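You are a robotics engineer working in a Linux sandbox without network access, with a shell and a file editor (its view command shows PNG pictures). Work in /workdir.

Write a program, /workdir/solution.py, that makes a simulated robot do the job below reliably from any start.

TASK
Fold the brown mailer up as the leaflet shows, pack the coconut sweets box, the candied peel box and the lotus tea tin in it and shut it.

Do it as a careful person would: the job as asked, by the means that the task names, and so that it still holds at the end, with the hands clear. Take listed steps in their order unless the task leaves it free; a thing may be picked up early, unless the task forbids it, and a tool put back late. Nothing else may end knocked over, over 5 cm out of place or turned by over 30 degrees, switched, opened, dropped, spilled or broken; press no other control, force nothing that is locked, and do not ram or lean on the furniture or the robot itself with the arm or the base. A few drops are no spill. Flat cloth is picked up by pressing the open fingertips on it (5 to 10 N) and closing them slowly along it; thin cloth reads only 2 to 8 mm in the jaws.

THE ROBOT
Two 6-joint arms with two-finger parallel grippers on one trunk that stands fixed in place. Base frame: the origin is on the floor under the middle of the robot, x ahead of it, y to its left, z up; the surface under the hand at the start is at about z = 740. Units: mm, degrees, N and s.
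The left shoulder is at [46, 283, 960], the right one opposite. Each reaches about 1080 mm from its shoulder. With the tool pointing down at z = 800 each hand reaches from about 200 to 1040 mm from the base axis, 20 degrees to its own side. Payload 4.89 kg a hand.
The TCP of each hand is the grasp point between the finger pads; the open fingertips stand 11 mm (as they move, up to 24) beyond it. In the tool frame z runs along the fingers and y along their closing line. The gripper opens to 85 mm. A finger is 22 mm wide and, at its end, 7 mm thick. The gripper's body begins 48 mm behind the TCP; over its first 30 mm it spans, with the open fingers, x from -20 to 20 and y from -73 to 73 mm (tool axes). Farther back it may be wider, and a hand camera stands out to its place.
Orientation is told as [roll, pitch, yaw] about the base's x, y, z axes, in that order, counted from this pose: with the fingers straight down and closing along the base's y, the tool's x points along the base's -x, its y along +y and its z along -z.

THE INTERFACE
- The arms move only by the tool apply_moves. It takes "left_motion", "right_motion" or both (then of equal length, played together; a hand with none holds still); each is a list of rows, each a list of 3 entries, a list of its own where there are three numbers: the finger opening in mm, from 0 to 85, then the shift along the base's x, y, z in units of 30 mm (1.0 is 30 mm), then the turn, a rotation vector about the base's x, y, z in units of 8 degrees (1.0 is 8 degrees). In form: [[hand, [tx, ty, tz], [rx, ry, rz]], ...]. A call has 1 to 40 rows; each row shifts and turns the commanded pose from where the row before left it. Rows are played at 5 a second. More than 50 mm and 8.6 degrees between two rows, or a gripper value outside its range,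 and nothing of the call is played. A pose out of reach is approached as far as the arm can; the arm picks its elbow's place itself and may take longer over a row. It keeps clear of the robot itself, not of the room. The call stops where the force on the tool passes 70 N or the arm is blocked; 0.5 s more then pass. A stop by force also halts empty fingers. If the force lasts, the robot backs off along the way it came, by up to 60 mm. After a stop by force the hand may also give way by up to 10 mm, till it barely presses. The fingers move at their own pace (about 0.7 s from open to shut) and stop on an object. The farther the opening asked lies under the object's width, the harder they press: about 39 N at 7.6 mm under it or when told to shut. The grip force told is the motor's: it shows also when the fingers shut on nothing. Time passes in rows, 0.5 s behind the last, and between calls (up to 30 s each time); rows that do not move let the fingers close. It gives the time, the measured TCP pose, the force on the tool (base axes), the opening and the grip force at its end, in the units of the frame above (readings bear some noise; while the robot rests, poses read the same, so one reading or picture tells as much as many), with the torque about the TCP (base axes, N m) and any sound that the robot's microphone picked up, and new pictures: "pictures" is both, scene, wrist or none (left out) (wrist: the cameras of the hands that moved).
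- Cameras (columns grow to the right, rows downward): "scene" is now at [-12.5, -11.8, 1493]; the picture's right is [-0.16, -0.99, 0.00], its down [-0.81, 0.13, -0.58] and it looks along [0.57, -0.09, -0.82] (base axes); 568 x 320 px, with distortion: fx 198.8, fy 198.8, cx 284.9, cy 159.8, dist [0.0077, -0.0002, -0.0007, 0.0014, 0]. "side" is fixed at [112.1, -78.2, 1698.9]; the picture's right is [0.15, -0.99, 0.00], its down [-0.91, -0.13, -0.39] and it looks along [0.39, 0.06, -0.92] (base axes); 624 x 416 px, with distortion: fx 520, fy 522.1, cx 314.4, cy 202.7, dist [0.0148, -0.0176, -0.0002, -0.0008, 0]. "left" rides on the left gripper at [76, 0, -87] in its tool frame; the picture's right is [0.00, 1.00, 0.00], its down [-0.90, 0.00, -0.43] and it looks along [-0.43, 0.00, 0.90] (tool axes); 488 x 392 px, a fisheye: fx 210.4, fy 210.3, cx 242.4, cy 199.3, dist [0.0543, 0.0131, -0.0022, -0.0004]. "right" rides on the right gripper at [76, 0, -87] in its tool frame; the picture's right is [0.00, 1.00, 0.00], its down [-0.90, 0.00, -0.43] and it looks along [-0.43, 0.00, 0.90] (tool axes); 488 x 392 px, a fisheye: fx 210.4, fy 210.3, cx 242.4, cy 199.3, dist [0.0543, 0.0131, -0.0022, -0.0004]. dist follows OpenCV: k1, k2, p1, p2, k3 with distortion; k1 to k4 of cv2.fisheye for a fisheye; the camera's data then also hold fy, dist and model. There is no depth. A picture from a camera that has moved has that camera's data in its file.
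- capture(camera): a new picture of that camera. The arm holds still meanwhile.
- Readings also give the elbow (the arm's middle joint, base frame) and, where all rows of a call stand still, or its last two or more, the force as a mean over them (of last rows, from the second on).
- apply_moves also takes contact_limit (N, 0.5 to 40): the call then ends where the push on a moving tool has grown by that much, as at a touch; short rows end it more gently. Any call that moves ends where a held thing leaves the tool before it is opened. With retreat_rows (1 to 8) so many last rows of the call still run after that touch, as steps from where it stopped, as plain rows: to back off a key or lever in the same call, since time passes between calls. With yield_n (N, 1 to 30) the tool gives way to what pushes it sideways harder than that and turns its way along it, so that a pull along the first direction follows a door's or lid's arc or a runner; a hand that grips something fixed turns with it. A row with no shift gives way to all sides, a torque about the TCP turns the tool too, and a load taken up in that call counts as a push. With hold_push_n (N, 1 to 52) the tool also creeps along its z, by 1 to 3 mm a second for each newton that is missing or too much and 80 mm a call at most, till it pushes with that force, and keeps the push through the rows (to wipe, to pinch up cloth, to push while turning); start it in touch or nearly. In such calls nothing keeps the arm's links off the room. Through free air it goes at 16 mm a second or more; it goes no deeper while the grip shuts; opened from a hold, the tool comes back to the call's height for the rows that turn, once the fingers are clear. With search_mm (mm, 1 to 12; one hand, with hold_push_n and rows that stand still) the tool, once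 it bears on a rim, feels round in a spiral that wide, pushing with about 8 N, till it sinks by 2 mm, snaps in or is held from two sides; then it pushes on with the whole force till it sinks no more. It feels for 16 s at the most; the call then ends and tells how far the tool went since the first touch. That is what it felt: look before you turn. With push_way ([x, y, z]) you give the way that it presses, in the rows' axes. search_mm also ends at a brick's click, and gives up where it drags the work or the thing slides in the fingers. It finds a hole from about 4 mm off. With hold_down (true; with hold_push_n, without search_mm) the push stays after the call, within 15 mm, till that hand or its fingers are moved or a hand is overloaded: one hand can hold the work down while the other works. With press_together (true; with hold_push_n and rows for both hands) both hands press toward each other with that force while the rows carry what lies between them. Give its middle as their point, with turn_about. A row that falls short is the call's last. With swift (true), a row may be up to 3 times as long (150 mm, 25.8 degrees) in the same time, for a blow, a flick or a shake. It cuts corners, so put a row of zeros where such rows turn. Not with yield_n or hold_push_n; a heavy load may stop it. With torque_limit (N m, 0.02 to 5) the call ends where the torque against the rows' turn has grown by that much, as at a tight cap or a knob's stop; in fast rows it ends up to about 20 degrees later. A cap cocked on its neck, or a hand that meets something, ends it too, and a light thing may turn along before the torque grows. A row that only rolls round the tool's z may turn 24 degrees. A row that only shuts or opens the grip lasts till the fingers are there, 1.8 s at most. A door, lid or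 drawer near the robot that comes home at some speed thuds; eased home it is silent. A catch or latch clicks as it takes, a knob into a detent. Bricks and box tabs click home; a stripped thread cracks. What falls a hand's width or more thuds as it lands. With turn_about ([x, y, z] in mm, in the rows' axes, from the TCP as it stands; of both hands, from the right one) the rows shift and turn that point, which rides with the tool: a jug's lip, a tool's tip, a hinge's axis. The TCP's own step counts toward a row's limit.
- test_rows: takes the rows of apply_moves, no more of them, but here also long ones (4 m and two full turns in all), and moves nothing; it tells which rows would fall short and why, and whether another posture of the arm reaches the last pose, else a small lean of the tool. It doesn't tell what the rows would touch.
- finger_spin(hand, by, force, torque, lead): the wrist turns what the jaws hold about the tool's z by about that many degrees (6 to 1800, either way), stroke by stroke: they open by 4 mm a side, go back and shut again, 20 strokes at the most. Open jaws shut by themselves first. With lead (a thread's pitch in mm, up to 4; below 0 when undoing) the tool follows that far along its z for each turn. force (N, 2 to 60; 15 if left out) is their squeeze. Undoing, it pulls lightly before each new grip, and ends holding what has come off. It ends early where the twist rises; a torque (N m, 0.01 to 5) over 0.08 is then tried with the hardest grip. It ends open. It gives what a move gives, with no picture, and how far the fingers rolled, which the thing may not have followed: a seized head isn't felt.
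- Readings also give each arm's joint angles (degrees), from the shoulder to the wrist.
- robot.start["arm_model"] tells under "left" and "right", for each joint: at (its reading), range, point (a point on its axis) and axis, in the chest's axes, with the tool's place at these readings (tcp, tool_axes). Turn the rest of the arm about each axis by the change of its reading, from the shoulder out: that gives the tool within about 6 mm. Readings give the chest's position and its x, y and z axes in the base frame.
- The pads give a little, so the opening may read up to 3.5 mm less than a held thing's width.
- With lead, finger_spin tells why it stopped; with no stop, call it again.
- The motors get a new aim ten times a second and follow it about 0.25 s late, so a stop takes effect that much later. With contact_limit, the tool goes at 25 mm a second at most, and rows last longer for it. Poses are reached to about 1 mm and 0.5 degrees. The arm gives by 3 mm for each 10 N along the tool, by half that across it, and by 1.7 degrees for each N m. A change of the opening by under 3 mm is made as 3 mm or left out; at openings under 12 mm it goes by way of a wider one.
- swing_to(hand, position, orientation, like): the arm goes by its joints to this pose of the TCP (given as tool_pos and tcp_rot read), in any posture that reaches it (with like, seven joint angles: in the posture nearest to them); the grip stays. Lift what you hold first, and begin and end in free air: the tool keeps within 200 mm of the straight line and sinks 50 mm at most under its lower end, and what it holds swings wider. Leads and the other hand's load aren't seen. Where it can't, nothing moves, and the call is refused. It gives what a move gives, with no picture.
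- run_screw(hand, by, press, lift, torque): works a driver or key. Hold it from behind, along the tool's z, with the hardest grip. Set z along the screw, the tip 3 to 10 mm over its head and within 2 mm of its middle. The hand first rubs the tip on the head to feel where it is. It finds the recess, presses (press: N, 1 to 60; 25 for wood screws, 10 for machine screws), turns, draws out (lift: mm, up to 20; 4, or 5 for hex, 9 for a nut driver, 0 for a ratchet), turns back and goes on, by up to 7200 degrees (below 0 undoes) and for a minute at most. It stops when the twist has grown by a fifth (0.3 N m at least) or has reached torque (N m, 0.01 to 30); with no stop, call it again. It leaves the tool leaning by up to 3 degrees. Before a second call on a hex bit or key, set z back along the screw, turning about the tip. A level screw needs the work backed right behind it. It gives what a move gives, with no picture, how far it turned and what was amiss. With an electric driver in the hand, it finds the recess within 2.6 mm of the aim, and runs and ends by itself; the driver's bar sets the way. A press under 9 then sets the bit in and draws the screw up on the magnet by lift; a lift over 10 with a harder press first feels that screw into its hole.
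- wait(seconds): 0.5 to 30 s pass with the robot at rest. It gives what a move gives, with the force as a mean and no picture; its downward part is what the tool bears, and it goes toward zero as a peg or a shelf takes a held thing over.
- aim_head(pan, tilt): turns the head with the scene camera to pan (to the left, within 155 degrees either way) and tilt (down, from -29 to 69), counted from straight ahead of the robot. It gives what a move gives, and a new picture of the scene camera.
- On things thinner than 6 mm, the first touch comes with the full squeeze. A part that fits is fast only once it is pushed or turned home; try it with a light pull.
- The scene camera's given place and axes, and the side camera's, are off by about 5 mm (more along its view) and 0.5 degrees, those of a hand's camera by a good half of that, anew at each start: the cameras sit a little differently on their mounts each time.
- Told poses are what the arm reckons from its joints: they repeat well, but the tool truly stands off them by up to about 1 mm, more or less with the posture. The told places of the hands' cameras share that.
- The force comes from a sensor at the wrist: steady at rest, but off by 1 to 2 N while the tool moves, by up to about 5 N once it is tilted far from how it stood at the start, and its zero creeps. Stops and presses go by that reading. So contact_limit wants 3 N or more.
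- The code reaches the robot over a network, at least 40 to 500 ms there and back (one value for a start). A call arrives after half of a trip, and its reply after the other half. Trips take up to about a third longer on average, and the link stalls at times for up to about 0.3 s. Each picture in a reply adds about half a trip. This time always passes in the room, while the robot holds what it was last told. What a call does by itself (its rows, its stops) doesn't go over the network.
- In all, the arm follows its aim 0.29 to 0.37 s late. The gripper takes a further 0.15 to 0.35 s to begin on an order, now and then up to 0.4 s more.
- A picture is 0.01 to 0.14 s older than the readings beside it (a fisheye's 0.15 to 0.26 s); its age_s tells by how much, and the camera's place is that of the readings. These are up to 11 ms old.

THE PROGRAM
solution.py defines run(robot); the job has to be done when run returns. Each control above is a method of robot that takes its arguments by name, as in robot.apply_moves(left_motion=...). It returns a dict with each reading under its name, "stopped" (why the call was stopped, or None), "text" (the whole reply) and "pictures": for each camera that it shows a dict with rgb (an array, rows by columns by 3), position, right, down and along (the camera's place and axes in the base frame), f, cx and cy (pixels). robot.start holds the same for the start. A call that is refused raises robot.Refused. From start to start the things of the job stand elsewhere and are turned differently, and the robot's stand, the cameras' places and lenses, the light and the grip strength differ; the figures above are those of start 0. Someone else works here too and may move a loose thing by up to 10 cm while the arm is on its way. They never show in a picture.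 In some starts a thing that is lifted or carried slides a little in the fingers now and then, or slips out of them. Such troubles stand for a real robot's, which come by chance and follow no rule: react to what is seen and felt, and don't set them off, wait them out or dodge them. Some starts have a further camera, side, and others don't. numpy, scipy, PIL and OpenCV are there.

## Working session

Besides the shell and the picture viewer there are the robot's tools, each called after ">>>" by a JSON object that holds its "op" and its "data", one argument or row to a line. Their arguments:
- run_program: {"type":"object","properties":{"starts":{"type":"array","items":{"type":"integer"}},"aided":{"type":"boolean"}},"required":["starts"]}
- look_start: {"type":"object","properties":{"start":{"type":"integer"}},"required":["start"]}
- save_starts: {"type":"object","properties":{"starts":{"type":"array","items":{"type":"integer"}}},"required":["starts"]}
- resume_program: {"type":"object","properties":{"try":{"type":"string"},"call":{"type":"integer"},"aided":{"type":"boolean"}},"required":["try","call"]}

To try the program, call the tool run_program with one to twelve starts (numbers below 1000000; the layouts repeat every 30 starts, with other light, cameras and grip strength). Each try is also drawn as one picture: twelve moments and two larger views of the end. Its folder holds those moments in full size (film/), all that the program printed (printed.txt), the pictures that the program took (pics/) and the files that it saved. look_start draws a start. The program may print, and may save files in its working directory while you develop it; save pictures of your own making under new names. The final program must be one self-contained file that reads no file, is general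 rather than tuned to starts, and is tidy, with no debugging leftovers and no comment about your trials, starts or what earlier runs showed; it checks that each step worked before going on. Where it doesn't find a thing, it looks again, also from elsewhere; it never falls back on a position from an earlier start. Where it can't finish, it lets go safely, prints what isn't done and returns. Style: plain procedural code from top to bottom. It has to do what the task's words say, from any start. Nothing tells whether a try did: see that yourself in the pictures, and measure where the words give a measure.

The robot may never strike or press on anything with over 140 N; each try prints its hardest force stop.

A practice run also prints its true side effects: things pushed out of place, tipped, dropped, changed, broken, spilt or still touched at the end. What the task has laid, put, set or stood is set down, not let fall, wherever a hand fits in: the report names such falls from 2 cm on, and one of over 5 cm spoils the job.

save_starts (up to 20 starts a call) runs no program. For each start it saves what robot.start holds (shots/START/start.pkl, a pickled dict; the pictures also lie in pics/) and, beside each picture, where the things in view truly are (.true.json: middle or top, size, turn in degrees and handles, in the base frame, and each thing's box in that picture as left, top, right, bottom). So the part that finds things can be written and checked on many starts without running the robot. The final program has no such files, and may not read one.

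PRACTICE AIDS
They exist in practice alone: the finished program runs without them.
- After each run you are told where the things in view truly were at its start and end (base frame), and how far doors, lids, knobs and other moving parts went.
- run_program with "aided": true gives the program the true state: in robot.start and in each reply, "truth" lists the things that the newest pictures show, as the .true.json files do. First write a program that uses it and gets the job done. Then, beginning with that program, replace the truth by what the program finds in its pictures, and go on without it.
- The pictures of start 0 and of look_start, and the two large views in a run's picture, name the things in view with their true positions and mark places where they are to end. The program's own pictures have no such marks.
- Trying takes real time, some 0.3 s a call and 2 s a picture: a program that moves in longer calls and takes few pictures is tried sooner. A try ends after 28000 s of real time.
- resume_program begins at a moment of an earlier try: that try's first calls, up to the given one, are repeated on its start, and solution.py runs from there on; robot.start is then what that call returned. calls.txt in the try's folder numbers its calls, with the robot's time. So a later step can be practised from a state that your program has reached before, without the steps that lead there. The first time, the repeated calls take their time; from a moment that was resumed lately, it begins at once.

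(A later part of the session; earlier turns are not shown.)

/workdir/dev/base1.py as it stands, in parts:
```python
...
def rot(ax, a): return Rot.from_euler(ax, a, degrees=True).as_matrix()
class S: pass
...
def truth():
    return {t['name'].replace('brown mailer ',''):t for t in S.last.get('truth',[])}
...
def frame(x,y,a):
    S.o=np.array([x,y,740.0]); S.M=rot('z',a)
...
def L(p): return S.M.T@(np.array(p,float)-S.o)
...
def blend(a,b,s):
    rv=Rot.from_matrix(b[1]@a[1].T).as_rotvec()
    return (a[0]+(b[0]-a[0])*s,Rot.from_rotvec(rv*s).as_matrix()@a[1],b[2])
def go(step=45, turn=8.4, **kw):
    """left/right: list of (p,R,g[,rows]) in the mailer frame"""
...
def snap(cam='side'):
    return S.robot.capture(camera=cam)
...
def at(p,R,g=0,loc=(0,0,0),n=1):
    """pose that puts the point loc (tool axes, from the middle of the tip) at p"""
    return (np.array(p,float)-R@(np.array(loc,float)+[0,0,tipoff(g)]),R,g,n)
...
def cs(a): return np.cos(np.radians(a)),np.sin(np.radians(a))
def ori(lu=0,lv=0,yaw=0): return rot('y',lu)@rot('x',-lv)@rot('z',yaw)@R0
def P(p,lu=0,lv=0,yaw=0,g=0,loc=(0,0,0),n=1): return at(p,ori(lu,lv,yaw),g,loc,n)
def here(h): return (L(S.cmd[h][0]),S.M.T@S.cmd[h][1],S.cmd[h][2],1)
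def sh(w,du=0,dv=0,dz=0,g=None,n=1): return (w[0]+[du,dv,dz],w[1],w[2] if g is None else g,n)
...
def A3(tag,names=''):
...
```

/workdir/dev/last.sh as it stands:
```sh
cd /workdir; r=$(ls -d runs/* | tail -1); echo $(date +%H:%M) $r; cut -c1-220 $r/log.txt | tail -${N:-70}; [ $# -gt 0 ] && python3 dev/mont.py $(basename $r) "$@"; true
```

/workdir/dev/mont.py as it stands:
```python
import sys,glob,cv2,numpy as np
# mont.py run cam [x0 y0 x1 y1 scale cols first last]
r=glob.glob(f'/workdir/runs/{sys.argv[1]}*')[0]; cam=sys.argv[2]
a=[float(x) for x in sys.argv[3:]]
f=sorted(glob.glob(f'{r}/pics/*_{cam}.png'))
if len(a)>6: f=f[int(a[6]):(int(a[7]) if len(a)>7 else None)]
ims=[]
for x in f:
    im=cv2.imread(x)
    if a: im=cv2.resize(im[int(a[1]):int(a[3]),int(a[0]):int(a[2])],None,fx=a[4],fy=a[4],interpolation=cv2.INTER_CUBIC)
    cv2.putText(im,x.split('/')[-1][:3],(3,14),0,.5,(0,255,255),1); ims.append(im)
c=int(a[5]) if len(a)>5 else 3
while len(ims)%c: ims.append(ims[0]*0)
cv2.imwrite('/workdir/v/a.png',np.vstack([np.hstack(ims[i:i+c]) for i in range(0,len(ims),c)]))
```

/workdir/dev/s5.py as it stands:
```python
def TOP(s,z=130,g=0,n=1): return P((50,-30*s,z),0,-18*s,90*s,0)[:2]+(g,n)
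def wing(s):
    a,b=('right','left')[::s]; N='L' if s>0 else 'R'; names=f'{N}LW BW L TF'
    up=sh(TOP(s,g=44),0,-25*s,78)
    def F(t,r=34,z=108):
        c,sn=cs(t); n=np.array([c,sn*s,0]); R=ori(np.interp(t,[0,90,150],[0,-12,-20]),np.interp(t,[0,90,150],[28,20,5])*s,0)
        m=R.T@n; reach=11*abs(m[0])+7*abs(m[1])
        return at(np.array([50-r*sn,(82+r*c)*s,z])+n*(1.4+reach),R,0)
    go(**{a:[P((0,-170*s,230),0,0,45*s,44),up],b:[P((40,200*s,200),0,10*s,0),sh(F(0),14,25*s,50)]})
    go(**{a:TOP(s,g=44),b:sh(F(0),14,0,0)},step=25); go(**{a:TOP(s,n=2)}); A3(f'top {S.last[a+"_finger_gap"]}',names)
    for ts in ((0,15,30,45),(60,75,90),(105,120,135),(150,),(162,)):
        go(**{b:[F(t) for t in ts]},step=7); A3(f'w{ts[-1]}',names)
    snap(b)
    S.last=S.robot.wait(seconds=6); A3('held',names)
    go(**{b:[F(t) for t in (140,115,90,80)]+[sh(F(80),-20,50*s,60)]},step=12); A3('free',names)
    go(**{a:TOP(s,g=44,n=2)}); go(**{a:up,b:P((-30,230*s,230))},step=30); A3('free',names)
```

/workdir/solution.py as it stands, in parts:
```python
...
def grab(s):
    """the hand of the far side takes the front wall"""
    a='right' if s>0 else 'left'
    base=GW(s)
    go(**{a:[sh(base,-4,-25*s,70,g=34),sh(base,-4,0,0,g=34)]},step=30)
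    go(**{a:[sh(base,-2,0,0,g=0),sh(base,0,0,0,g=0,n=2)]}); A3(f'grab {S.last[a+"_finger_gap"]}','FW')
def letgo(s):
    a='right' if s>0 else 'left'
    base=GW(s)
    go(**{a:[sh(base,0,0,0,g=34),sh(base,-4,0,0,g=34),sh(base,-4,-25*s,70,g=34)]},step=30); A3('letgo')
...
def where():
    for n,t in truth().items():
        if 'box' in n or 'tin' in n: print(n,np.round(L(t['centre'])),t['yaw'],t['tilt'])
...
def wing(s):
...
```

```bash
cd /workdir; cat dev/base1.py dev/s[1-5].py > solution.py; cat >> solution.py <<'E'
def main(robot):
    frame(426,60,0); S.cmd['left']=S.cmd['left'][:2]+(0,)
    where(); r=snap('left')
    w0=here('left'); w1=P((3,31,100),-10,0,0,36)[:2]+(0,1)
    for k in range(1,8):
        b=blend(w0,w1,k/7); go(left=b+(1,),step=25,pictures='wrist'); print(k,S.last['left_finger_gap'],S.last['left_grip_force'],S.last['stopped'],S.last['left_contact_force']); where()
E
```

```text
(no output)
```

>>> {"op": "resume_program", "data": {
  "try": "029_start0",
  "call": 126,
  "aided": true
}}

```text
start 0: the program ran to its end; ended at 311 s after 8 calls; force stops 0; side effects: gift sweets is still touched; picture: runs/030_start0/film.png
truly, at the start (base frame, mm): brown mailer middle [441.0, -40.0, 741.0], turned -87.0 degrees; coconut sweets box middle [439.0, 266.0, 751.0], turned -151.0 degrees; brown mailer inside top [445.0, -40.0, 743.0], turned -87.0 degrees; candied peel box middle [508.0, -287.0, 750.0], turned 49.0 degrees; lotus tea tin middle [658.0, -246.0, 752.0], turned 50.0 degrees; filter housing middle [601.0, -378.0, 807.0], turned -90.0 degrees; filter housing middle [496.0, -378.0, 807.0], turned -90.0 degrees; filter housing middle [391.0, -378.0, 807.0], turned -90.0 degrees; yellow end piece middle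 [571.0, -458.0, 747.0], turned -90.0 degrees; yellow end piece middle [481.0, -458.0, 747.0], turned -90.0 degrees; brown mailer left lid wing middle [585.0, 68.0, 741.0], turned to 0.0 degrees (shut 90.0, open 0.0); brown mailer left back ear middle [509.0, 74.0, 741.0], turned to 0.0 degrees (shut 90.0, open 0.0); yellow end piece middle [391.0, -458.0, 747.0], turned -90.0 degrees; leaflet middle [785.0, 15.0, 873.0], turned -90.0 degrees; brown mailer left inner wall middle [432.0, 139.0, 741.0], turned to -0.0 degrees (shut 90.0, open 0.0); brown mailer right inner wall middle [449.0, -219.0, 741.0], turned to 0.0 degrees (shut 90.0, open 0.0)
truly, at the end (base frame, mm): brown mailer middle [426.0, 60.0, 741.0], turned -90.0 degrees; coconut sweets box middle [428.0, 91.0, 835.0], turned -180.0 degrees; brown mailer inside top [430.0, 60.0, 743.0], turned -90.0 degrees; candied peel box middle [508.0, -287.0, 750.0], turned 49.0 degrees; brown mailer lid middle [478.0, 60.0, 842.0], turned to -1.4 degrees (shut 90.0, open 0.0); brown mailer tuck flap middle [480.0, 60.0, 912.0], turned to 1.0 degrees (shut 90.0, open 0.0); brown mailer left wall top middle [426.0, 150.0, 795.0], turned to 80.2 degrees (shut 90.0, open 0.0); brown mailer left lid wing middle [480.0, 161.0, 842.0], turned to -7.8 degrees (shut 90.0, open 0.0); brown mailer left inner wall middle [426.0, 147.0, 770.0], turned to 98.9 degrees (shut 90.0, open 0.0); brown mailer front wall middle [377.0, 60.0, 768.0], turned to 89.7 degrees (shut 90.0, open 0.0); brown mailer back wall middle [476.0, 60.0, 768.0], turned to 89.1 degrees (shut 90.0, open 0.0); brown mailer left outer wall middle [426.0, 154.0, 768.0], turned to 89.5 degrees (shut 90.0, open 0.0); brown mailer right wall top middle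 [427.0, -30.0, 795.0], turned to 81.3 degrees (shut 90.0, open 0.0); brown mailer right lid wing middle [476.0, -41.0, 842.0], turned to 8.3 degrees (shut 90.0, open 0.0); brown mailer right inner wall middle [427.0, -26.0, 770.0], turned to 97.8 degrees (shut 90.0, open 0.0); brown mailer right outer wall middle [427.0, -33.0, 768.0], turned to 89.5 degrees (shut 90.0, open 0.0)
truly, parts that move: brown mailer left lid wing turns from 90 (shut) to 0 (open) degrees: 0 at the start, -7.8 to 0 on the way, -7.8 at the end; brown mailer left back ear turns from 90 (shut) to 0 (open) degrees: 0 at the start, 0 to 0 on the way, 0 at the end; brown mailer left inner wall turns from 90 (shut) to 0 (open) degrees: -0 at the start, -0 to 98.9 on the way, 98.9 at the end; brown mailer right inner wall turns from 90 (shut) to 0 (open) degrees: 0 at the start, 0 to 97.8 on the way, 97.8 at the end; brown mailer right lid wing turns from 90 (shut) to 0 (open) degrees: 8.3 at the start, 8.3 to 8.3 on the way, 8.3 at the end; brown mailer right wall top turns from 90 (shut) to 0 (open) degrees: 81.3 at the start, 81.3 to 81.3 on the way, 81.3 at the end; brown mailer left wall top turns from 90 (shut) to 0 (open) degrees: 80.2 at the start, 80.2 to 80.2 on the way, 80.2 at the end; brown mailer right outer wall turns from 90 (shut) to 0 (open) degrees: 89.5 at the start, 89.5 to 89.5 on the way, 89.5 at the end
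```

```bash
cd /workdir; sh dev/last.sh left 0 0 488 392 .6 4 -8 | grep -v "tin\|candied"
```

```text
13:15 runs/030_start0
coconut sweets box [ 13. 206.  94.] -151.0 1
1 36.0 38.8 None [0.7, 0.1, -0.3]
coconut sweets box [ 11. 181.  93.] -155.0 1
2 36.0 38.5 None [0.4, 0.1, -0.2]
coconut sweets box [ 10. 156.  93.] -159.0 1
3 36.0 38.9 None [0.7, -0.1, -0.5]
coconut sweets box [  8. 131.  94.] -163.0 2
4 36.0 38.9 None [1.0, 0.7, -0.5]
coconut sweets box [  6. 106.  94.] -167.0 2
5 36.0 39.2 None [0.6, -0.2, -0.2]
coconut sweets box [ 5. 81. 94.] -171.0 2
6 36.0 39.0 None [0.6, 0.5, -0.5]
coconut sweets box [ 4. 56. 94.] -175.0 2
7 36.0 38.7 None [1.0, 0.4, -0.7]
coconut sweets box [ 2. 31. 95.] -180.0 2
```

View /workdir/v/a.png

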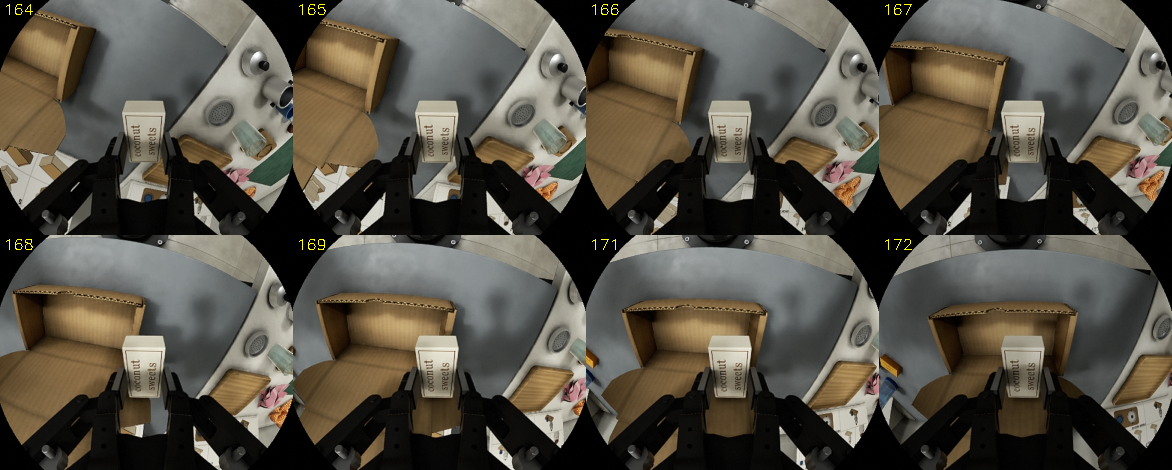

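```bash
cd /workdir; cat > dev/s4.py <<'E'
def pick(h,c,yaw,w,off,lean):
    c=L(c); R=rot('z',yaw)@ori(-lean,0,0); c=c+rot('z',yaw)@np.array([off,0,0])
    G=lambda z,g,n=1:at((c[0],c[1],z),R,w)[:2]+(g,n)
    z=2+11*cs(lean)[1]
    go(**{h:[G(150,w+20),G(40,w+20)]}); go(**{h:G(z,w+20)},step=15); go(**{h:G(z,0,2)}); A3(f'pick {S.last[h+"_finger_gap"]}','x')
    go(**{h:G(45,0)},step=15); where(); return z
def place(h,u,v,w,z,lean):
    s=1 if h=='left' else -1
    G=lambda u,v,z,g,n=1:P((u,v,z),-lean,0,0,w)[:2]+(g,n)
    go(**{h:G(-30,200*s,60,0)},step=25)
    go(**{h:[G(-25,150*s,78,0),G(u-14,v,78,0),G(u,v,66,0),G(u,v,z+16,0)]},step=20); where()
    go(**{h:G(u,v,z+1.5,0)},step=4,contact_limit=4); A3('down','BW L'); where()
    w0=here(h); go(**{h:sh(w0,g=w+7,n=2)}); go(**{h:[G(u,v,60,w+7),G(u-10,v,85,w+7)]},step=25); A3('placed','BW L')
def nudge(h,u,v0,v1,lean):
    G=lambda v,z,n=1:P((u,v,z),-lean,0,0,0,n=n)
    go(**{h:[G(v0,70,4),G(v0,17)]},step=20); go(**{h:G(v1,17)},step=6); go(**{h:[G(v1-np.sign(v1)*6,17),G(v0,85)]},step=20,pictures='wrist'); where()
def where():
    print('   ',' '.join(f"{n[:4]}{np.round(L(t['centre'])).astype(int).tolist()},{t['yaw']:.0f},{t['tilt']}" for n,t in truth().items() if 'box' in n or 'tin' in n))
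def pack():
    z=pick('right',[658,-246,752],20,44,0,20); place('right',20,-26,44,z,20); nudge('right',20,12,-21,20); go(right=P((-30,-230,200),0,0,0))
    z=pick('left',[439,266,751],29,36,0,10); place('left',3,30,36,z,10); nudge('left',3,-4,28,10); go(left=P((-30,230,200),0,0,0))
    z=pick('right',[508,-287,750],-131,36,-16,10); place('right',-13,-5,36,z,10); snap('right')
    go(right=P((-30,-230,200),0,0,0),pictures='both'); where()
E
cat dev/base1.py dev/s[1-5].py > solution.py; cat >> solution.py <<'E'
def main(robot):
    frame(426,60,0)
    pack()
E
```

```text
(no output)
```

>>> {"op": "resume_program", "data": {
  "try": "028_start0",
  "call": 121,
  "aided": true
}}

```text
start 0: the program ran to its end; ended at 374 s after 38 calls; force stops 0; side effects: none; picture: runs/031_start0/film.png
truly, at the start (base frame, mm): brown mailer middle [441.0, -40.0, 741.0], turned -87.0 degrees; coconut sweets box middle [439.0, 266.0, 751.0], turned -151.0 degrees; brown mailer inside top [445.0, -40.0, 743.0], turned -87.0 degrees; candied peel box middle [508.0, -287.0, 750.0], turned 49.0 degrees; lotus tea tin middle [658.0, -246.0, 752.0], turned 50.0 degrees; filter housing middle [601.0, -378.0, 807.0], turned -90.0 degrees; filter housing middle [496.0, -378.0, 807.0], turned -90.0 degrees; filter housing middle [391.0, -378.0, 807.0], turned -90.0 degrees; yellow end piece middle [571.0, -458.0, 747.0], turned -90.0 degrees; yellow end piece middle [481.0, -458.0, 747.0], turned -90.0 degrees; brown mailer left lid wing middle [585.0, 68.0, 741.0], turned to 0.0 degrees (shut 90.0, open 0.0); brown mailer left back ear middle [509.0, 74.0, 741.0], turned to 0.0 degrees (shut 90.0, open 0.0); yellow end piece middle [391.0, -458.0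, 747.0], turned -90.0 degrees; leaflet middle [785.0, 15.0, 873.0], turned -90.0 degrees; brown mailer left inner wall middle [432.0, 139.0, 741.0], turned to -0.0 degrees (shut 90.0, open 0.0); brown mailer right inner wall middle [449.0, -219.0, 741.0], turned to 0.0 degrees (shut 90.0, open 0.0)
truly, at the end (base frame, mm): brown mailer middle [427.0, 61.0, 741.0], turned -90.0 degrees; coconut sweets box middle [431.0, 118.0, 754.0], turned 173.0 degrees; brown mailer inside top [431.0, 61.0, 743.0], turned -90.0 degrees; candied peel box middle [426.0, 54.0, 753.0], turned -180.0 degrees; lotus tea tin middle [549.0, -204.0, 752.0], turned 27.0 degrees; brown mailer right lid wing middle [476.0, -40.0, 842.0], turned to 8.3 degrees (shut 90.0, open 0.0); brown mailer left lid wing middle [480.0, 162.0, 842.0], turned to -7.8 degrees (shut 90.0, open 0.0); brown mailer left wall top middle [426.0, 151.0, 795.0], turned to 80.2 degrees (shut 90.0, open 0.0); brown mailer right wall top middle [427.0, -30.0, 795.0], turned to 81.4 degrees (shut 90.0, open 0.0); brown mailer left outer wall middle [426.0, 154.0, 768.0], turned to 89.5 degrees (shut 90.0, open 0.0); brown mailer right outer wall middle [427.0, -33.0, 768.0], turned to 89.5 degrees (shut 90.0, open 0.0); brown mailer left inner wall middle [426.0, 147.0, 770.0], turned to 98.9 degrees (shut 90.0, open 0.0); brown mailer right inner wall middle [427.0, -26.0, 770.0], turned to 97.8 degrees (shut 90.0, open 0.0); drip plate middle [393.0, 401.0, 747.0], turned -90.0 degrees; brown mailer tuck flap middle [480.0, 61.0, 912.0], turned to 1.0 degrees (shut 90.0, open 0.0); filter housing middle [391.0, -378.0, 807.0], turned -90.0 degrees
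truly, parts that move: brown mailer left lid wing turns from 90 (shut) to 0 (open) degrees: 0 at the start, -7.8 to 0 on the way, -7.8 at the end; brown mailer left back ear turns from 90 (shut) to 0 (open) degrees: 0 at the start, 0 to 0 on the way, 0 at the end; brown mailer left inner wall turns from 90 (shut) to 0 (open) degrees: -0 at the start, -0 to 98.9 on the way, 98.9 at the end; brown mailer right inner wall turns from 90 (shut) to 0 (open) degrees: 0 at the start, 0 to 97.8 on the way, 97.8 at the end; brown mailer right lid wing turns from 90 (shut) to 0 (open) degrees: 8.3 at the start, 8.3 to 8.3 on the way, 8.3 at the end; brown mailer right wall top turns from 90 (shut) to 0 (open) degrees: 81.3 at the start, 81.3 to 81.4 on the way, 81.4 at the end; brown mailer left wall top turns from 90 (shut) to 0 (open) degrees: 80.2 at the start, 80.2 to 80.2 on the way, 80.2 at the end; brown mailer right outer wall turns from 90 (shut) to 0 (open) degrees: 89.5 at the start, 89.5 to 89.5 on the way, 89.5 at the end
```

```bash
cd /workdir; sh dev/last.sh right 0 0 488 392 1 3 -3;tail -1 runs/031_start0/calls.txt
```

```text
13:18 runs/031_start0
[pick 43.5] t=300 lF[0,-1,0] rF[0,0,1]  M[0,0,1] a0 tilt0
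    coco[13, 206, 11],-151,0 cand[82, -347, 10],49,0
STOP stopped in row 9 (right hand): the held thing left the tool;
    coco[13, 206, 11],-151,0 cand[82, -347, 10],49,0
STOP stopped in row 4 (right hand): the force on the tool changed
[down] t=311 lF[0,-1,0] rF[0,0,1] BW=89 L=-1 M[0,0,1] a0 tilt0
    coco[13, 206, 11],-151,0 cand[82, -347, 10],49,0
[placed] t=314 lF[0,-1,0] rF[0,0,0] BW=89 L=-1 M[0,1,1] a0 tilt0
    coco[13, 206, 11],-151,0 cand[82, -347, 10],49,0 lotu[123, -264, 12],27,0
[pick 36.0] t=330 lF[1,0,0] rF[0,0,0]  M[0,1,1] a0 tilt0
    coco[13, 206, 52],-151,0 cand[82, -347, 10],49,0 lotu[123, -264, 12],27,0
    coco[3, 30, 28],-180,0 cand[82, -347, 10],49,0 lotu[123, -264, 12],27,0
[down] t=338 lF[0,0,3] rF[-1,0,0] BW=89 L=-1 M[0,1,1] a0 tilt0
    coco[3, 30, 14],-180,0 cand[82, -347, 10],49,0 lotu[123, -264, 12],27,0
[placed] t=341 lF[1,0,0] rF[-1,0,0] BW=89 L=-1 M[0,1,1] a0 tilt0
    coco[4, 58, 14],173,0 cand[82, -347, 10],49,0 lotu[123, -264, 12],27,0
[pick 36.0] t=358 lF[0,0,0] rF[0,0,0]  M[0,1,1] a0 tilt0
    coco[4, 58, 14],173,0 cand[82, -346, 51],49,0 lotu[123, -264, 12],27,0
    coco[4, 58, 14],173,0 cand[0, -6, 24],-180,0 lotu[123, -264, 12],27,0
STOP stopped in row 4 (right hand): the force on the tool changed
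[down] t=368 lF[0,0,0] rF[1,0,1] BW=89 L=-1 M[1,1,1] a0 tilt0
    coco[5, 58, 14],173,0 cand[0, -6, 13],-180,0 lotu[123, -264, 12],27,0
[placed] t=372 lF[0,-1,0] rF[0,0,0] BW=89 L=-1 M[1,1,1] a0 tilt0
    coco[5, 58, 14],173,0 cand[0, -6, 13],-180,0 lotu[123, -264, 12],27,0
159 373.9 s apply_moves
```

```bash
cd /workdir
cat dev/base1.py dev/s[1-5].py > solution.py; cat >> solution.py <<'E'
def main(robot):
    frame(427,61,0)
    wing(1); wing(-1); snap('side')
E
```

```text
(no output)
```

>>> {"op": "resume_program", "data": {
  "try": "031_start0",
  "call": 159,
  "aided": true
}}

```text
start 0: the program ran to its end; ended at 433 s after 27 calls; force stops 0; side effects: none; picture: runs/032_start0/film.png
truly, at the start (base frame, mm): brown mailer middle [441.0, -40.0, 741.0], turned -87.0 degrees; coconut sweets box middle [439.0, 266.0, 751.0], turned -151.0 degrees; brown mailer inside top [445.0, -40.0, 743.0], turned -87.0 degrees; candied peel box middle [508.0, -287.0, 750.0], turned 49.0 degrees; lotus tea tin middle [658.0, -246.0, 752.0], turned 50.0 degrees; filter housing middle [601.0, -378.0, 807.0], turned -90.0 degrees; filter housing middle [496.0, -378.0, 807.0], turned -90.0 degrees; filter housing middle [391.0, -378.0, 807.0], turned -90.0 degrees; yellow end piece middle [571.0, -458.0, 747.0], turned -90.0 degrees; yellow end piece middle [481.0, -458.0, 747.0], turned -90.0 degrees; brown mailer left lid wing middle [585.0, 68.0, 741.0], turned to 0.0 degrees (shut 90.0, open 0.0); brown mailer left back ear middle [509.0, 74.0, 741.0], turned to 0.0 degrees (shut 90.0, open 0.0); yellow end piece middle [391.0, -458.0, 747.0], turned -90.0 degrees; leaflet middle [785.0, 15.0, 873.0], turned -90.0 degrees; brown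 mailer left inner wall middle [432.0, 139.0, 741.0], turned to -0.0 degrees (shut 90.0, open 0.0); brown mailer right inner wall middle [449.0, -219.0, 741.0], turned to 0.0 degrees (shut 90.0, open 0.0)
truly, at the end (base frame, mm): brown mailer middle [428.0, 51.0, 741.0], turned -90.0 degrees; coconut sweets box middle [421.0, 81.0, 754.0], turned -177.0 degrees; brown mailer inside top [432.0, 51.0, 743.0], turned -90.0 degrees; candied peel box middle [508.0, -287.0, 750.0], turned 49.0 degrees; lotus tea tin middle [351.0, 42.0, 752.0], turned 26.0 degrees; brown mailer tuck flap middle [477.0, 51.0, 912.0], turned to 0.2 degrees (shut 90.0, open 0.0); brown mailer left lid wing middle [458.0, 133.0, 842.0], turned to 89.5 degrees (shut 90.0, open 0.0); brown mailer lid middle [477.0, 51.0, 842.0], turned to -0.2 degrees (shut 90.0, open 0.0); brown mailer left wall top middle [428.0, 141.0, 795.0], turned to 80.1 degrees (shut 90.0, open 0.0); brown mailer right lid wing middle [458.0, -29.0, 842.0], turned to 96.0 degrees (shut 90.0, open 0.0); brown mailer left inner wall middle [428.0, 138.0, 770.0], turned to 99.0 degrees (shut 90.0, open 0.0); brown mailer left outer wall middle [428.0, 145.0, 768.0], turned to 89.6 degrees (shut 90.0, open 0.0); brown mailer back wall middle [477.0, 51.0, 768.0], turned to 90.3 degrees (shut 90.0, open 0.0); brown mailer front wall middle [379.0, 51.0, 768.0], turned to 90.5 degrees (shut 90.0, open 0.0); brown mailer right wall top middle [428.0, -39.0, 795.0], turned to 81.6 degrees (shut 90.0, open 0.0); brown mailer right inner wall middle [428.0, -35.0, 770.0], turned to 97.5 degrees (shut 90.0, open 0.0)
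truly, parts that move: brown mailer left lid wing turns from 90 (shut) to 0 (open) degrees: 0 at the start, -16.7 to 152 on the way, 89.5 at the end; brown mailer left back ear turns from 90 (shut) to 0 (open) degrees: 0 at the start, 0 to 0 on the way, 0 at the end; brown mailer left inner wall turns from 90 (shut) to 0 (open) degrees: -0 at the start, -0 to 99 on the way, 99 at the end; brown mailer right inner wall turns from 90 (shut) to 0 (open) degrees: 0 at the start, 0 to 97.8 on the way, 97.5 at the end; brown mailer right lid wing turns from 90 (shut) to 0 (open) degrees: 8.3 at the start, 8.3 to 162.3 on the way, 96 at the end; brown mailer right wall top turns from 90 (shut) to 0 (open) degrees: 81.3 at the start, 81.3 to 81.6 on the way, 81.6 at the end; brown mailer left wall top turns from 90 (shut) to 0 (open) degrees: 80.2 at the start, 80.1 to 80.2 on the way, 80.1 at the end; brown mailer right outer wall turns from 90 (shut) to 0 (open) degrees: 89.5 at the start, 89.5 to 89.5 on the way, 89.5 at the end
```

```bash
cd /workdir; sh dev/last.sh side 130 60 560 400 2 1 -1;tail -1 runs/032_start0/calls.txt
```

```text
13:21 runs/032_start0
[top 3.6] t=381 lF[-1,5,25] rF[4,0,1] LLW=-17 BW=91 L=-1 TF=-0 M[5,-8,2] a-4 tilt0
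[w45] t=384 lF[-1,8,4] rF[0,-8,2] LLW=24 BW=91 L=-0 TF=0 M[4,-12,2] a-1 tilt0
[w90] t=386 lF[0,2,0] rF[0,-2,2] LLW=78 BW=91 L=0 TF=0 M[3,-10,2] a-1 tilt0
[w135] t=388 lF[1,2,0] rF[0,-2,2] LLW=119 BW=91 L=-0 TF=0 M[2,-10,2] a0 tilt0
[w150] t=389 lF[0,2,0] rF[1,-2,2] LLW=136 BW=91 L=-0 TF=0 M[2,-10,2] a0 tilt0
[w162] t=390 lF[0,2,0] rF[0,-2,2] LLW=152 BW=90 L=-0 TF=1 M[2,-10,2] a0 tilt0
[held] t=397 lF[0,2,-1] rF[0,-2,2] LLW=152 BW=90 L=-0 TF=1 M[2,-10,2] a0 tilt0
[free] t=400 lF[1,0,0] rF[0,-1,2] LLW=90 BW=90 L=-0 TF=0 M[1,-10,2] a0 tilt0
[free] t=403 lF[0,0,0] rF[-1,0,-1] LLW=90 BW=90 L=-0 TF=0 M[1,-9,1] a0 tilt0
[top 2.8] t=411 lF[0,0,1] rF[-1,0,0] RLW=8 BW=90 L=-0 TF=0 M[1,-9,1] a0 tilt0
[w45] t=413 lF[-3,1,2] rF[2,-1,0] RLW=46 BW=90 L=-1 TF=0 M[-1,-8,2] a-2 tilt0
[w90] t=415 lF[0,2,1] rF[0,-2,0] RLW=108 BW=90 L=-0 TF=0 M[1,-9,2] a0 tilt0
[w135] t=417 lF[1,2,1] rF[-2,-2,-1] RLW=141 BW=90 L=-0 TF=0 M[1,-10,2] a0 tilt0
[w150] t=418 lF[1,1,1] rF[-1,-1,0] RLW=152 BW=90 L=-0 TF=0 M[1,-10,2] a0 tilt0
[w162] t=420 lF[1,1,1] rF[-1,0,0] RLW=162 BW=90 L=-0 TF=0 M[1,-10,2] a0 tilt0
[held] t=426 lF[1,1,1] rF[-1,0,1] RLW=162 BW=90 L=-0 TF=0 M[1,-10,1] a0 tilt0
[free] t=430 lF[1,0,1] rF[-1,0,0] RLW=96 BW=90 L=-0 TF=0 M[1,-10,2] a0 tilt0
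[free] t=433 lF[1,0,0] rF[0,0,0] RLW=96 BW=90 L=-0 TF=0 M[1,-10,1] a0 tilt0
186 433.1 s capture
```

```bash
cd /workdir; sed -i 's/sh(F(0),14,25\*s,50)/sh(F(0),24,25*s,50)/; s/b:sh(F(0),14,0,0)/b:sh(F(0),24,0,0)/' dev/s5.py; cat > dev/s6.py <<'E'
def pitched(w,a,o):
    Q=rot('y',-a); o=np.array(o,float)
    return (o+Q@(w[0]-o),Q@w[1],w[2],1)
def touch(p,n,R):
    m=R.T@n; return at(np.array(p,float)+n*(1.4+11*abs(m[0])+7*abs(m[1])),R,0)
def tuck(s):
    """s: side of the hand that works"""
    a,b=('right','left')[::s]; names='TF L BW LLW RLW'
    K=(49.5,0,149)
    grip=TOP(-s,z=161)
    go(**{b:[P((0,170*s,240),0,0,-45*s,34),sh(grip,0,15*s,50,g=34)],a:P((-70,-200*s,140),0,0,90*s,34)}); grab(s)
    go(**{b:sh(grip,g=34)},step=25); go(**{b:sh(grip,n=2)}); A3(f'pinch {S.last[b+"_finger_gap"]}',names)
    go(**{b:[sh(pitched(grip,x,K),x*.25,0,-x*x*.0003) for x in (10,20,30,40,50,55)]},turn=4); A3('pitched',names)
    S.last=S.robot.wait(seconds=3)
    go(**{b:[pitched(grip,x,K) for x in (45,38)]},turn=4); w=here(b); go(**{b:sh(w,g=30,n=2)})
    w=here(b); go(**{b:[sh(w,*(-55*w[1][:,2])),P((20,60*s,235),0,15*s,-45*s,0)]},step=25); A3('let',names)
    def T(f,r=34):
        c,sn=cs(f); n=np.array([c,0,sn])
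        return touch(np.array([49.5-r*sn,25*s,149+r*c]),n,ori(np.clip(90-f,-35,25),12*s,0))
    go(**{b:[sh(T(25),10,0,35),T(25)]},step=25)
    for fs in ((35,45,60),(75,90),(105,120),(135,140)):
        go(**{b:[T(f) for f in fs]},step=6); A3(f't{fs[-1]}',names)
    S.last=S.robot.wait(seconds=5); A3('held',names)
    go(**{b:[T(f) for f in (120,100,75)]+[sh(T(75),0,20*s,30)]},step=12); A3('free',names); letgo(s); snap('side')
def shut(s):
    a,b=('right','left')[::s]; names='TF L BW FW LLW RLW'
    def C(t,dz):
        c,sn=cs(t); return P((49.5-95.5*sn,40*s,53.4+95.5*c+2+dz),0,0,0,0)
    def D(t,r):
        c,sn=cs(t); return touch((49.5-r*sn,40*s,53.4+r*c),np.array([c,0,sn]),ori(15,12*s,0))
    G=lambda u,z:P((u,-40*s,z),-15,-12*s,0,0,(-11,0,0))
    go(**{b:C(0,12),a:sh(G(-95,84),-20,-110*s,70)},step=25); go(**{b:C(0,-4)},step=4); A3('press',names)
    for ts in (((10,-4),(20,-3)),((30,-1),(40,0)),((50,0),(55,0))):
        go(**{b:[C(*x) for x in ts]},step=6); A3(f'c{ts[-1][0]}',names)
    go(**{b:[D(55,85),D(55,50)]},step=6,turn=4); A3('slid',names); snap('side')
    go(**{a:[G(-95,100),G(-80,84)]},step=25); go(**{a:[G(-58,79),G(-47,73),G(-39,71)]},step=5); A3('guide',names); snap(a)
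    go(**{b:[D(60,50),D(65,50)]},step=3); A3('in',names)
    go(**{b:[D(70,50),D(74,50)],a:[G(-44,71),G(-60,71)]},step=3); A3('in',names);snap(a)
    go(**{b:[D(80,50),D(86,50),D(90,50)],a:[G(-80,100)]},step=5); A3('shut',names)
    go(**{a:[P((-36,-30*s,80),-10,-12*s,0),P((-36,-30*s,62),-10,-12*s,0)]},step=15); go(**{a:P((-36,-30*s,53),-10,-12*s,0)},step=3); A3('home',names)
    S.last=S.robot.wait(seconds=3)
    go(**{a:sh(here(a),0,0,30),b:sh(here(b),0,0,30)},step=10); A3('off',names)
    go(**{a:P((-30,-230*s,200)),b:P((-30,230*s,200))}); S.last=S.robot.wait(seconds=10); A3('end'); snap('side')
E
cat dev/base1.py dev/s[1-6].py > solution.py; cat >> solution.py <<'E'
def main(robot):
    frame(426,60,0)
    wing(1); wing(-1); tuck(1); shut(1)
E
```

```text
(no output)
```

>>> {"op": "resume_program", "data": {
  "try": "028_start0",
  "call": 121,
  "aided": true
}}

```text
start 0: the program ran to its end; ended at 444 s after 66 calls; force stops 0; side effects: none; picture: runs/033_start0/film.png
truly, at the start (base frame, mm): brown mailer middle [441.0, -40.0, 741.0], turned -87.0 degrees; coconut sweets box middle [439.0, 266.0, 751.0], turned -151.0 degrees; brown mailer inside top [445.0, -40.0, 743.0], turned -87.0 degrees; candied peel box middle [508.0, -287.0, 750.0], turned 49.0 degrees; lotus tea tin middle [658.0, -246.0, 752.0], turned 50.0 degrees; filter housing middle [601.0, -378.0, 807.0], turned -90.0 degrees; filter housing middle [496.0, -378.0, 807.0], turned -90.0 degrees; filter housing middle [391.0, -378.0, 807.0], turned -90.0 degrees; yellow end piece middle [571.0, -458.0, 747.0], turned -90.0 degrees; yellow end piece middle [481.0, -458.0, 747.0], turned -90.0 degrees; brown mailer left lid wing middle [585.0, 68.0,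 741.0], turned to 0.0 degrees (shut 90.0, open 0.0); brown mailer left back ear middle [509.0, 74.0, 741.0], turned to 0.0 degrees (shut 90.0, open 0.0); yellow end piece middle [391.0, -458.0, 747.0], turned -90.0 degrees; leaflet middle [785.0, 15.0, 873.0], turned -90.0 degrees; brown mailer left inner wall middle [432.0, 139.0, 741.0], turned to -0.0 degrees (shut 90.0, open 0.0); brown mailer right inner wall middle [449.0, -219.0, 741.0], turned to 0.0 degrees (shut 90.0, open 0.0)
truly, at the end (base frame, mm): brown mailer middle [447.0, 64.0, 741.0], turned -86.0 degrees; coconut sweets box middle [439.0, 266.0, 751.0], turned -151.0 degrees; brown mailer inside top [451.0, 64.0, 743.0], turned -86.0 degrees; candied peel box middle [508.0, -287.0, 750.0], turned 49.0 degrees; brown mailer left lid wing middle [440.0, 143.0, 808.0], turned to 95.4 degrees (shut 90.0, open 0.0); brown mailer left wall top middle [441.0, 154.0, 795.0], turned to 80.1 degrees (shut 90.0, open 0.0); brown mailer right lid wing middle [450.0, -18.0, 808.0], turned to 91.5 degrees (shut 90.0, open 0.0); brown mailer right wall top middle [453.0, -27.0, 795.0], turned to 81.8 degrees (shut 90.0, open 0.0); brown mailer left outer wall middle [441.0, 157.0, 768.0], turned to 89.6 degrees (shut 90.0, open 0.0); brown mailer left inner wall middle [441.0, 150.0, 770.0], turned to 99.0 degrees (shut 90.0, open 0.0); drip plate middle [393.0, 401.0, 747.0], turned -90.0 degrees; brown mailer right outer wall middle [453.0, -30.0, 768.0], turned to 89.5 degrees (shut 90.0, open 0.0); brown mailer right inner wall middle [452.0, -23.0, 770.0], turned to 97.4 degrees (shut 90.0, open 0.0); filter housing middle [391.0, -378.0, 807.0], turned -90.0 degrees; domed lid middle [283.0, 388.0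, 758.0], turned -90.0 degrees; brown mailer tuck flap middle [398.0, 60.0, 841.0], turned to 62.2 degrees (shut 90.0, open 0.0)
truly, parts that move: brown mailer left lid wing turns from 90 (shut) to 0 (open) degrees: 0 at the start, -7.8 to 161.9 on the way, 95.4 at the end; brown mailer left back ear turns from 90 (shut) to 0 (open) degrees: 0 at the start, 0 to 0 on the way, 0 at the end; brown mailer left inner wall turns from 90 (shut) to 0 (open) degrees: -0 at the start, -0 to 99 on the way, 99 at the end; brown mailer right inner wall turns from 90 (shut) to 0 (open) degrees: 0 at the start, 0 to 97.8 on the way, 97.4 at the end; brown mailer right lid wing turns from 90 (shut) to 0 (open) degrees: 8.3 at the start, 8.3 to 158.1 on the way, 91.5 at the end; brown mailer right wall top turns from 90 (shut) to 0 (open) degrees: 81.3 at the start, 81.3 to 81.8 on the way, 81.8 at the end; brown mailer left wall top turns from 90 (shut) to 0 (open) degrees: 80.2 at the start, 80.1 to 80.2 on the way, 80.1 at the end; brown mailer right outer wall turns from 90 (shut) to 0 (open) degrees: 89.5 at the start, 89.5 to 89.5 on the way, 89.5 at the end
```

```bash
cd /workdir; sh dev/last.sh side 130 60 560 400 1.3 2 -3 | grep -v "^\[w[0-9]";tail -1 runs/033_start0/calls.txt
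```

```text
13:25 runs/033_start0
[top 2.8] t=301 lF[0,0,1] rF[-1,-1,0] LLW=-8 BW=89 L=0 TF=-0 M[-1,0,2] a0 tilt0
[held] t=316 lF[0,1,-1] rF[0,-1,0] LLW=162 BW=90 L=0 TF=0 M[-1,0,2] a0 tilt0
[free] t=320 lF[1,-1,0] rF[-1,0,0] LLW=96 BW=90 L=0 TF=0 M[-1,0,2] a0 tilt0
[free] t=323 lF[0,0,0] rF[-1,0,0] LLW=96 BW=90 L=0 TF=0 M[-1,0,1] a0 tilt0
[top 2.8] t=331 lF[0,0,1] rF[-1,-1,0] RLW=8 BW=90 L=0 TF=0 M[-1,0,1] a0 tilt0
[held] t=346 lF[1,0,0] rF[-1,-1,1] RLW=158 BW=90 L=0 TF=0 M[0,0,2] a0 tilt0
[free] t=350 lF[0,0,0] rF[0,0,0] RLW=93 BW=90 L=0 TF=0 M[0,0,2] a0 tilt0
[free] t=353 lF[0,-1,0] rF[0,0,0] RLW=93 BW=90 L=0 TF=0 M[0,0,1] a0 tilt0
[grab 3.2] t=361 lF[0,0,1] rF[-2,-1,3] FW=89 M[-1,-4,2] a0 tilt1
[pinch 3.2] t=364 lF[8,2,2] rF[-9,-3,1] TF=4 L=-1 BW=87 LLW=96 RLW=97 M[-3,-3,2] a1 tilt1
[pitched] t=368 lF[0,2,2] rF[2,-2,2] TF=61 L=-3 BW=87 LLW=96 RLW=93 M[0,-4,2] a0 tilt0
[let] t=378 lF[0,-1,0] rF[-1,0,0] TF=33 L=-4 BW=88 LLW=96 RLW=93 M[-1,-4,2] a0 tilt0
[t60] t=383 lF[2,0,5] rF[-4,-1,0] TF=69 L=-4 BW=88 LLW=96 RLW=92 M[-2,-3,2] a0 tilt0
[t90] t=384 lF[3,-1,4] rF[-3,-1,0] TF=94 L=-3 BW=88 LLW=96 RLW=92 M[-1,-3,2] a0 tilt0
[t120] t=386 lF[1,0,3] rF[-1,1,1] TF=117 L=-3 BW=88 LLW=96 RLW=92 M[-1,-4,2] a0 tilt0
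[t140] t=387 lF[0,0,2] rF[0,1,2] TF=129 L=-4 BW=88 LLW=95 RLW=92 M[-1,-4,2] a0 tilt0
[held] t=393 lF[0,1,2] rF[0,1,1] TF=129 L=-4 BW=88 LLW=95 RLW=92 M[-1,-4,2] a0 tilt0
[free] t=396 lF[-1,-1,0] rF[-1,-1,0] TF=75 L=-4 BW=88 LLW=95 RLW=92 M[-1,-4,2] a0 tilt0
[letgo] t=398 lF[-1,-1,1] rF[-1,0,-1] BW=89 FW=90 L=-1 LIW=99 LLW=95 LWT=80 RIW=97 RLW=92 ROW=90 RWT=82 TF=75 M[4,-6,1] a3 tilt0
[press] t=403 lF[0,1,12] rF[-1,0,0] TF=94 L=-1 BW=89 FW=90 LLW=95 RLW=92 M[4,-6,3] a3 tilt1
[c20] t=405 lF[0,-3,13] rF[-1,0,0] TF=87 L=14 BW=91 FW=90 LLW=95 RLW=92 M[4,-6,1] a3 tilt0
[c40] t=407 lF[0,-1,5] rF[-1,0,0] TF=77 L=37 BW=91 FW=90 LLW=95 RLW=92 M[9,-4,1] a3 tilt0
[c55] t=408 lF[0,-1,4] rF[-1,0,0] TF=75 L=53 BW=91 FW=90 LLW=95 RLW=92 M[13,0,1] a2 tilt0
[slid] t=412 lF[-1,-1,3] rF[0,0,0] TF=75 L=62 BW=91 FW=90 LLW=95 RLW=92 M[22,0,1] a1 tilt0
[guide] t=416 lF[-1,-1,2] rF[-2,0,1] TF=77 L=62 BW=91 FW=90 LLW=95 RLW=92 M[21,0,1] a1 tilt0
[in] t=418 lF[0,-2,4] rF[-1,0,1] TF=75 L=68 BW=91 FW=90 LLW=95 RLW=92 M[18,2,1] a1 tilt0
[in] t=420 lF[0,-2,4] rF[0,0,0] TF=75 L=76 BW=91 FW=90 LLW=95 RLW=92 M[17,6,1] a1 tilt0
[shut] t=423 lF[2,1,12] rF[0,0,0] TF=59 L=84 BW=92 FW=91 LLW=95 RLW=92 M[17,6,1] a1 tilt0
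[home] t=426 lF[2,-2,9] rF[-4,-2,16] TF=44 L=86 BW=92 FW=92 LLW=95 RLW=92 M[17,6,1] a1 tilt0
[off] t=431 lF[-1,-1,0] rF[-2,0,1] TF=61 L=71 BW=91 FW=91 LLW=95 RLW=92 M[17,6,1] a1 tilt0
[end] t=444 lF[0,0,0] rF[0,0,0] LIW=99 LLW=95 LOW=90 LWT=80 RIW=97 RLW=92 ROW=90 RWT=82 M[21,4,1] a4 tilt0
187 444.1 s capture
```

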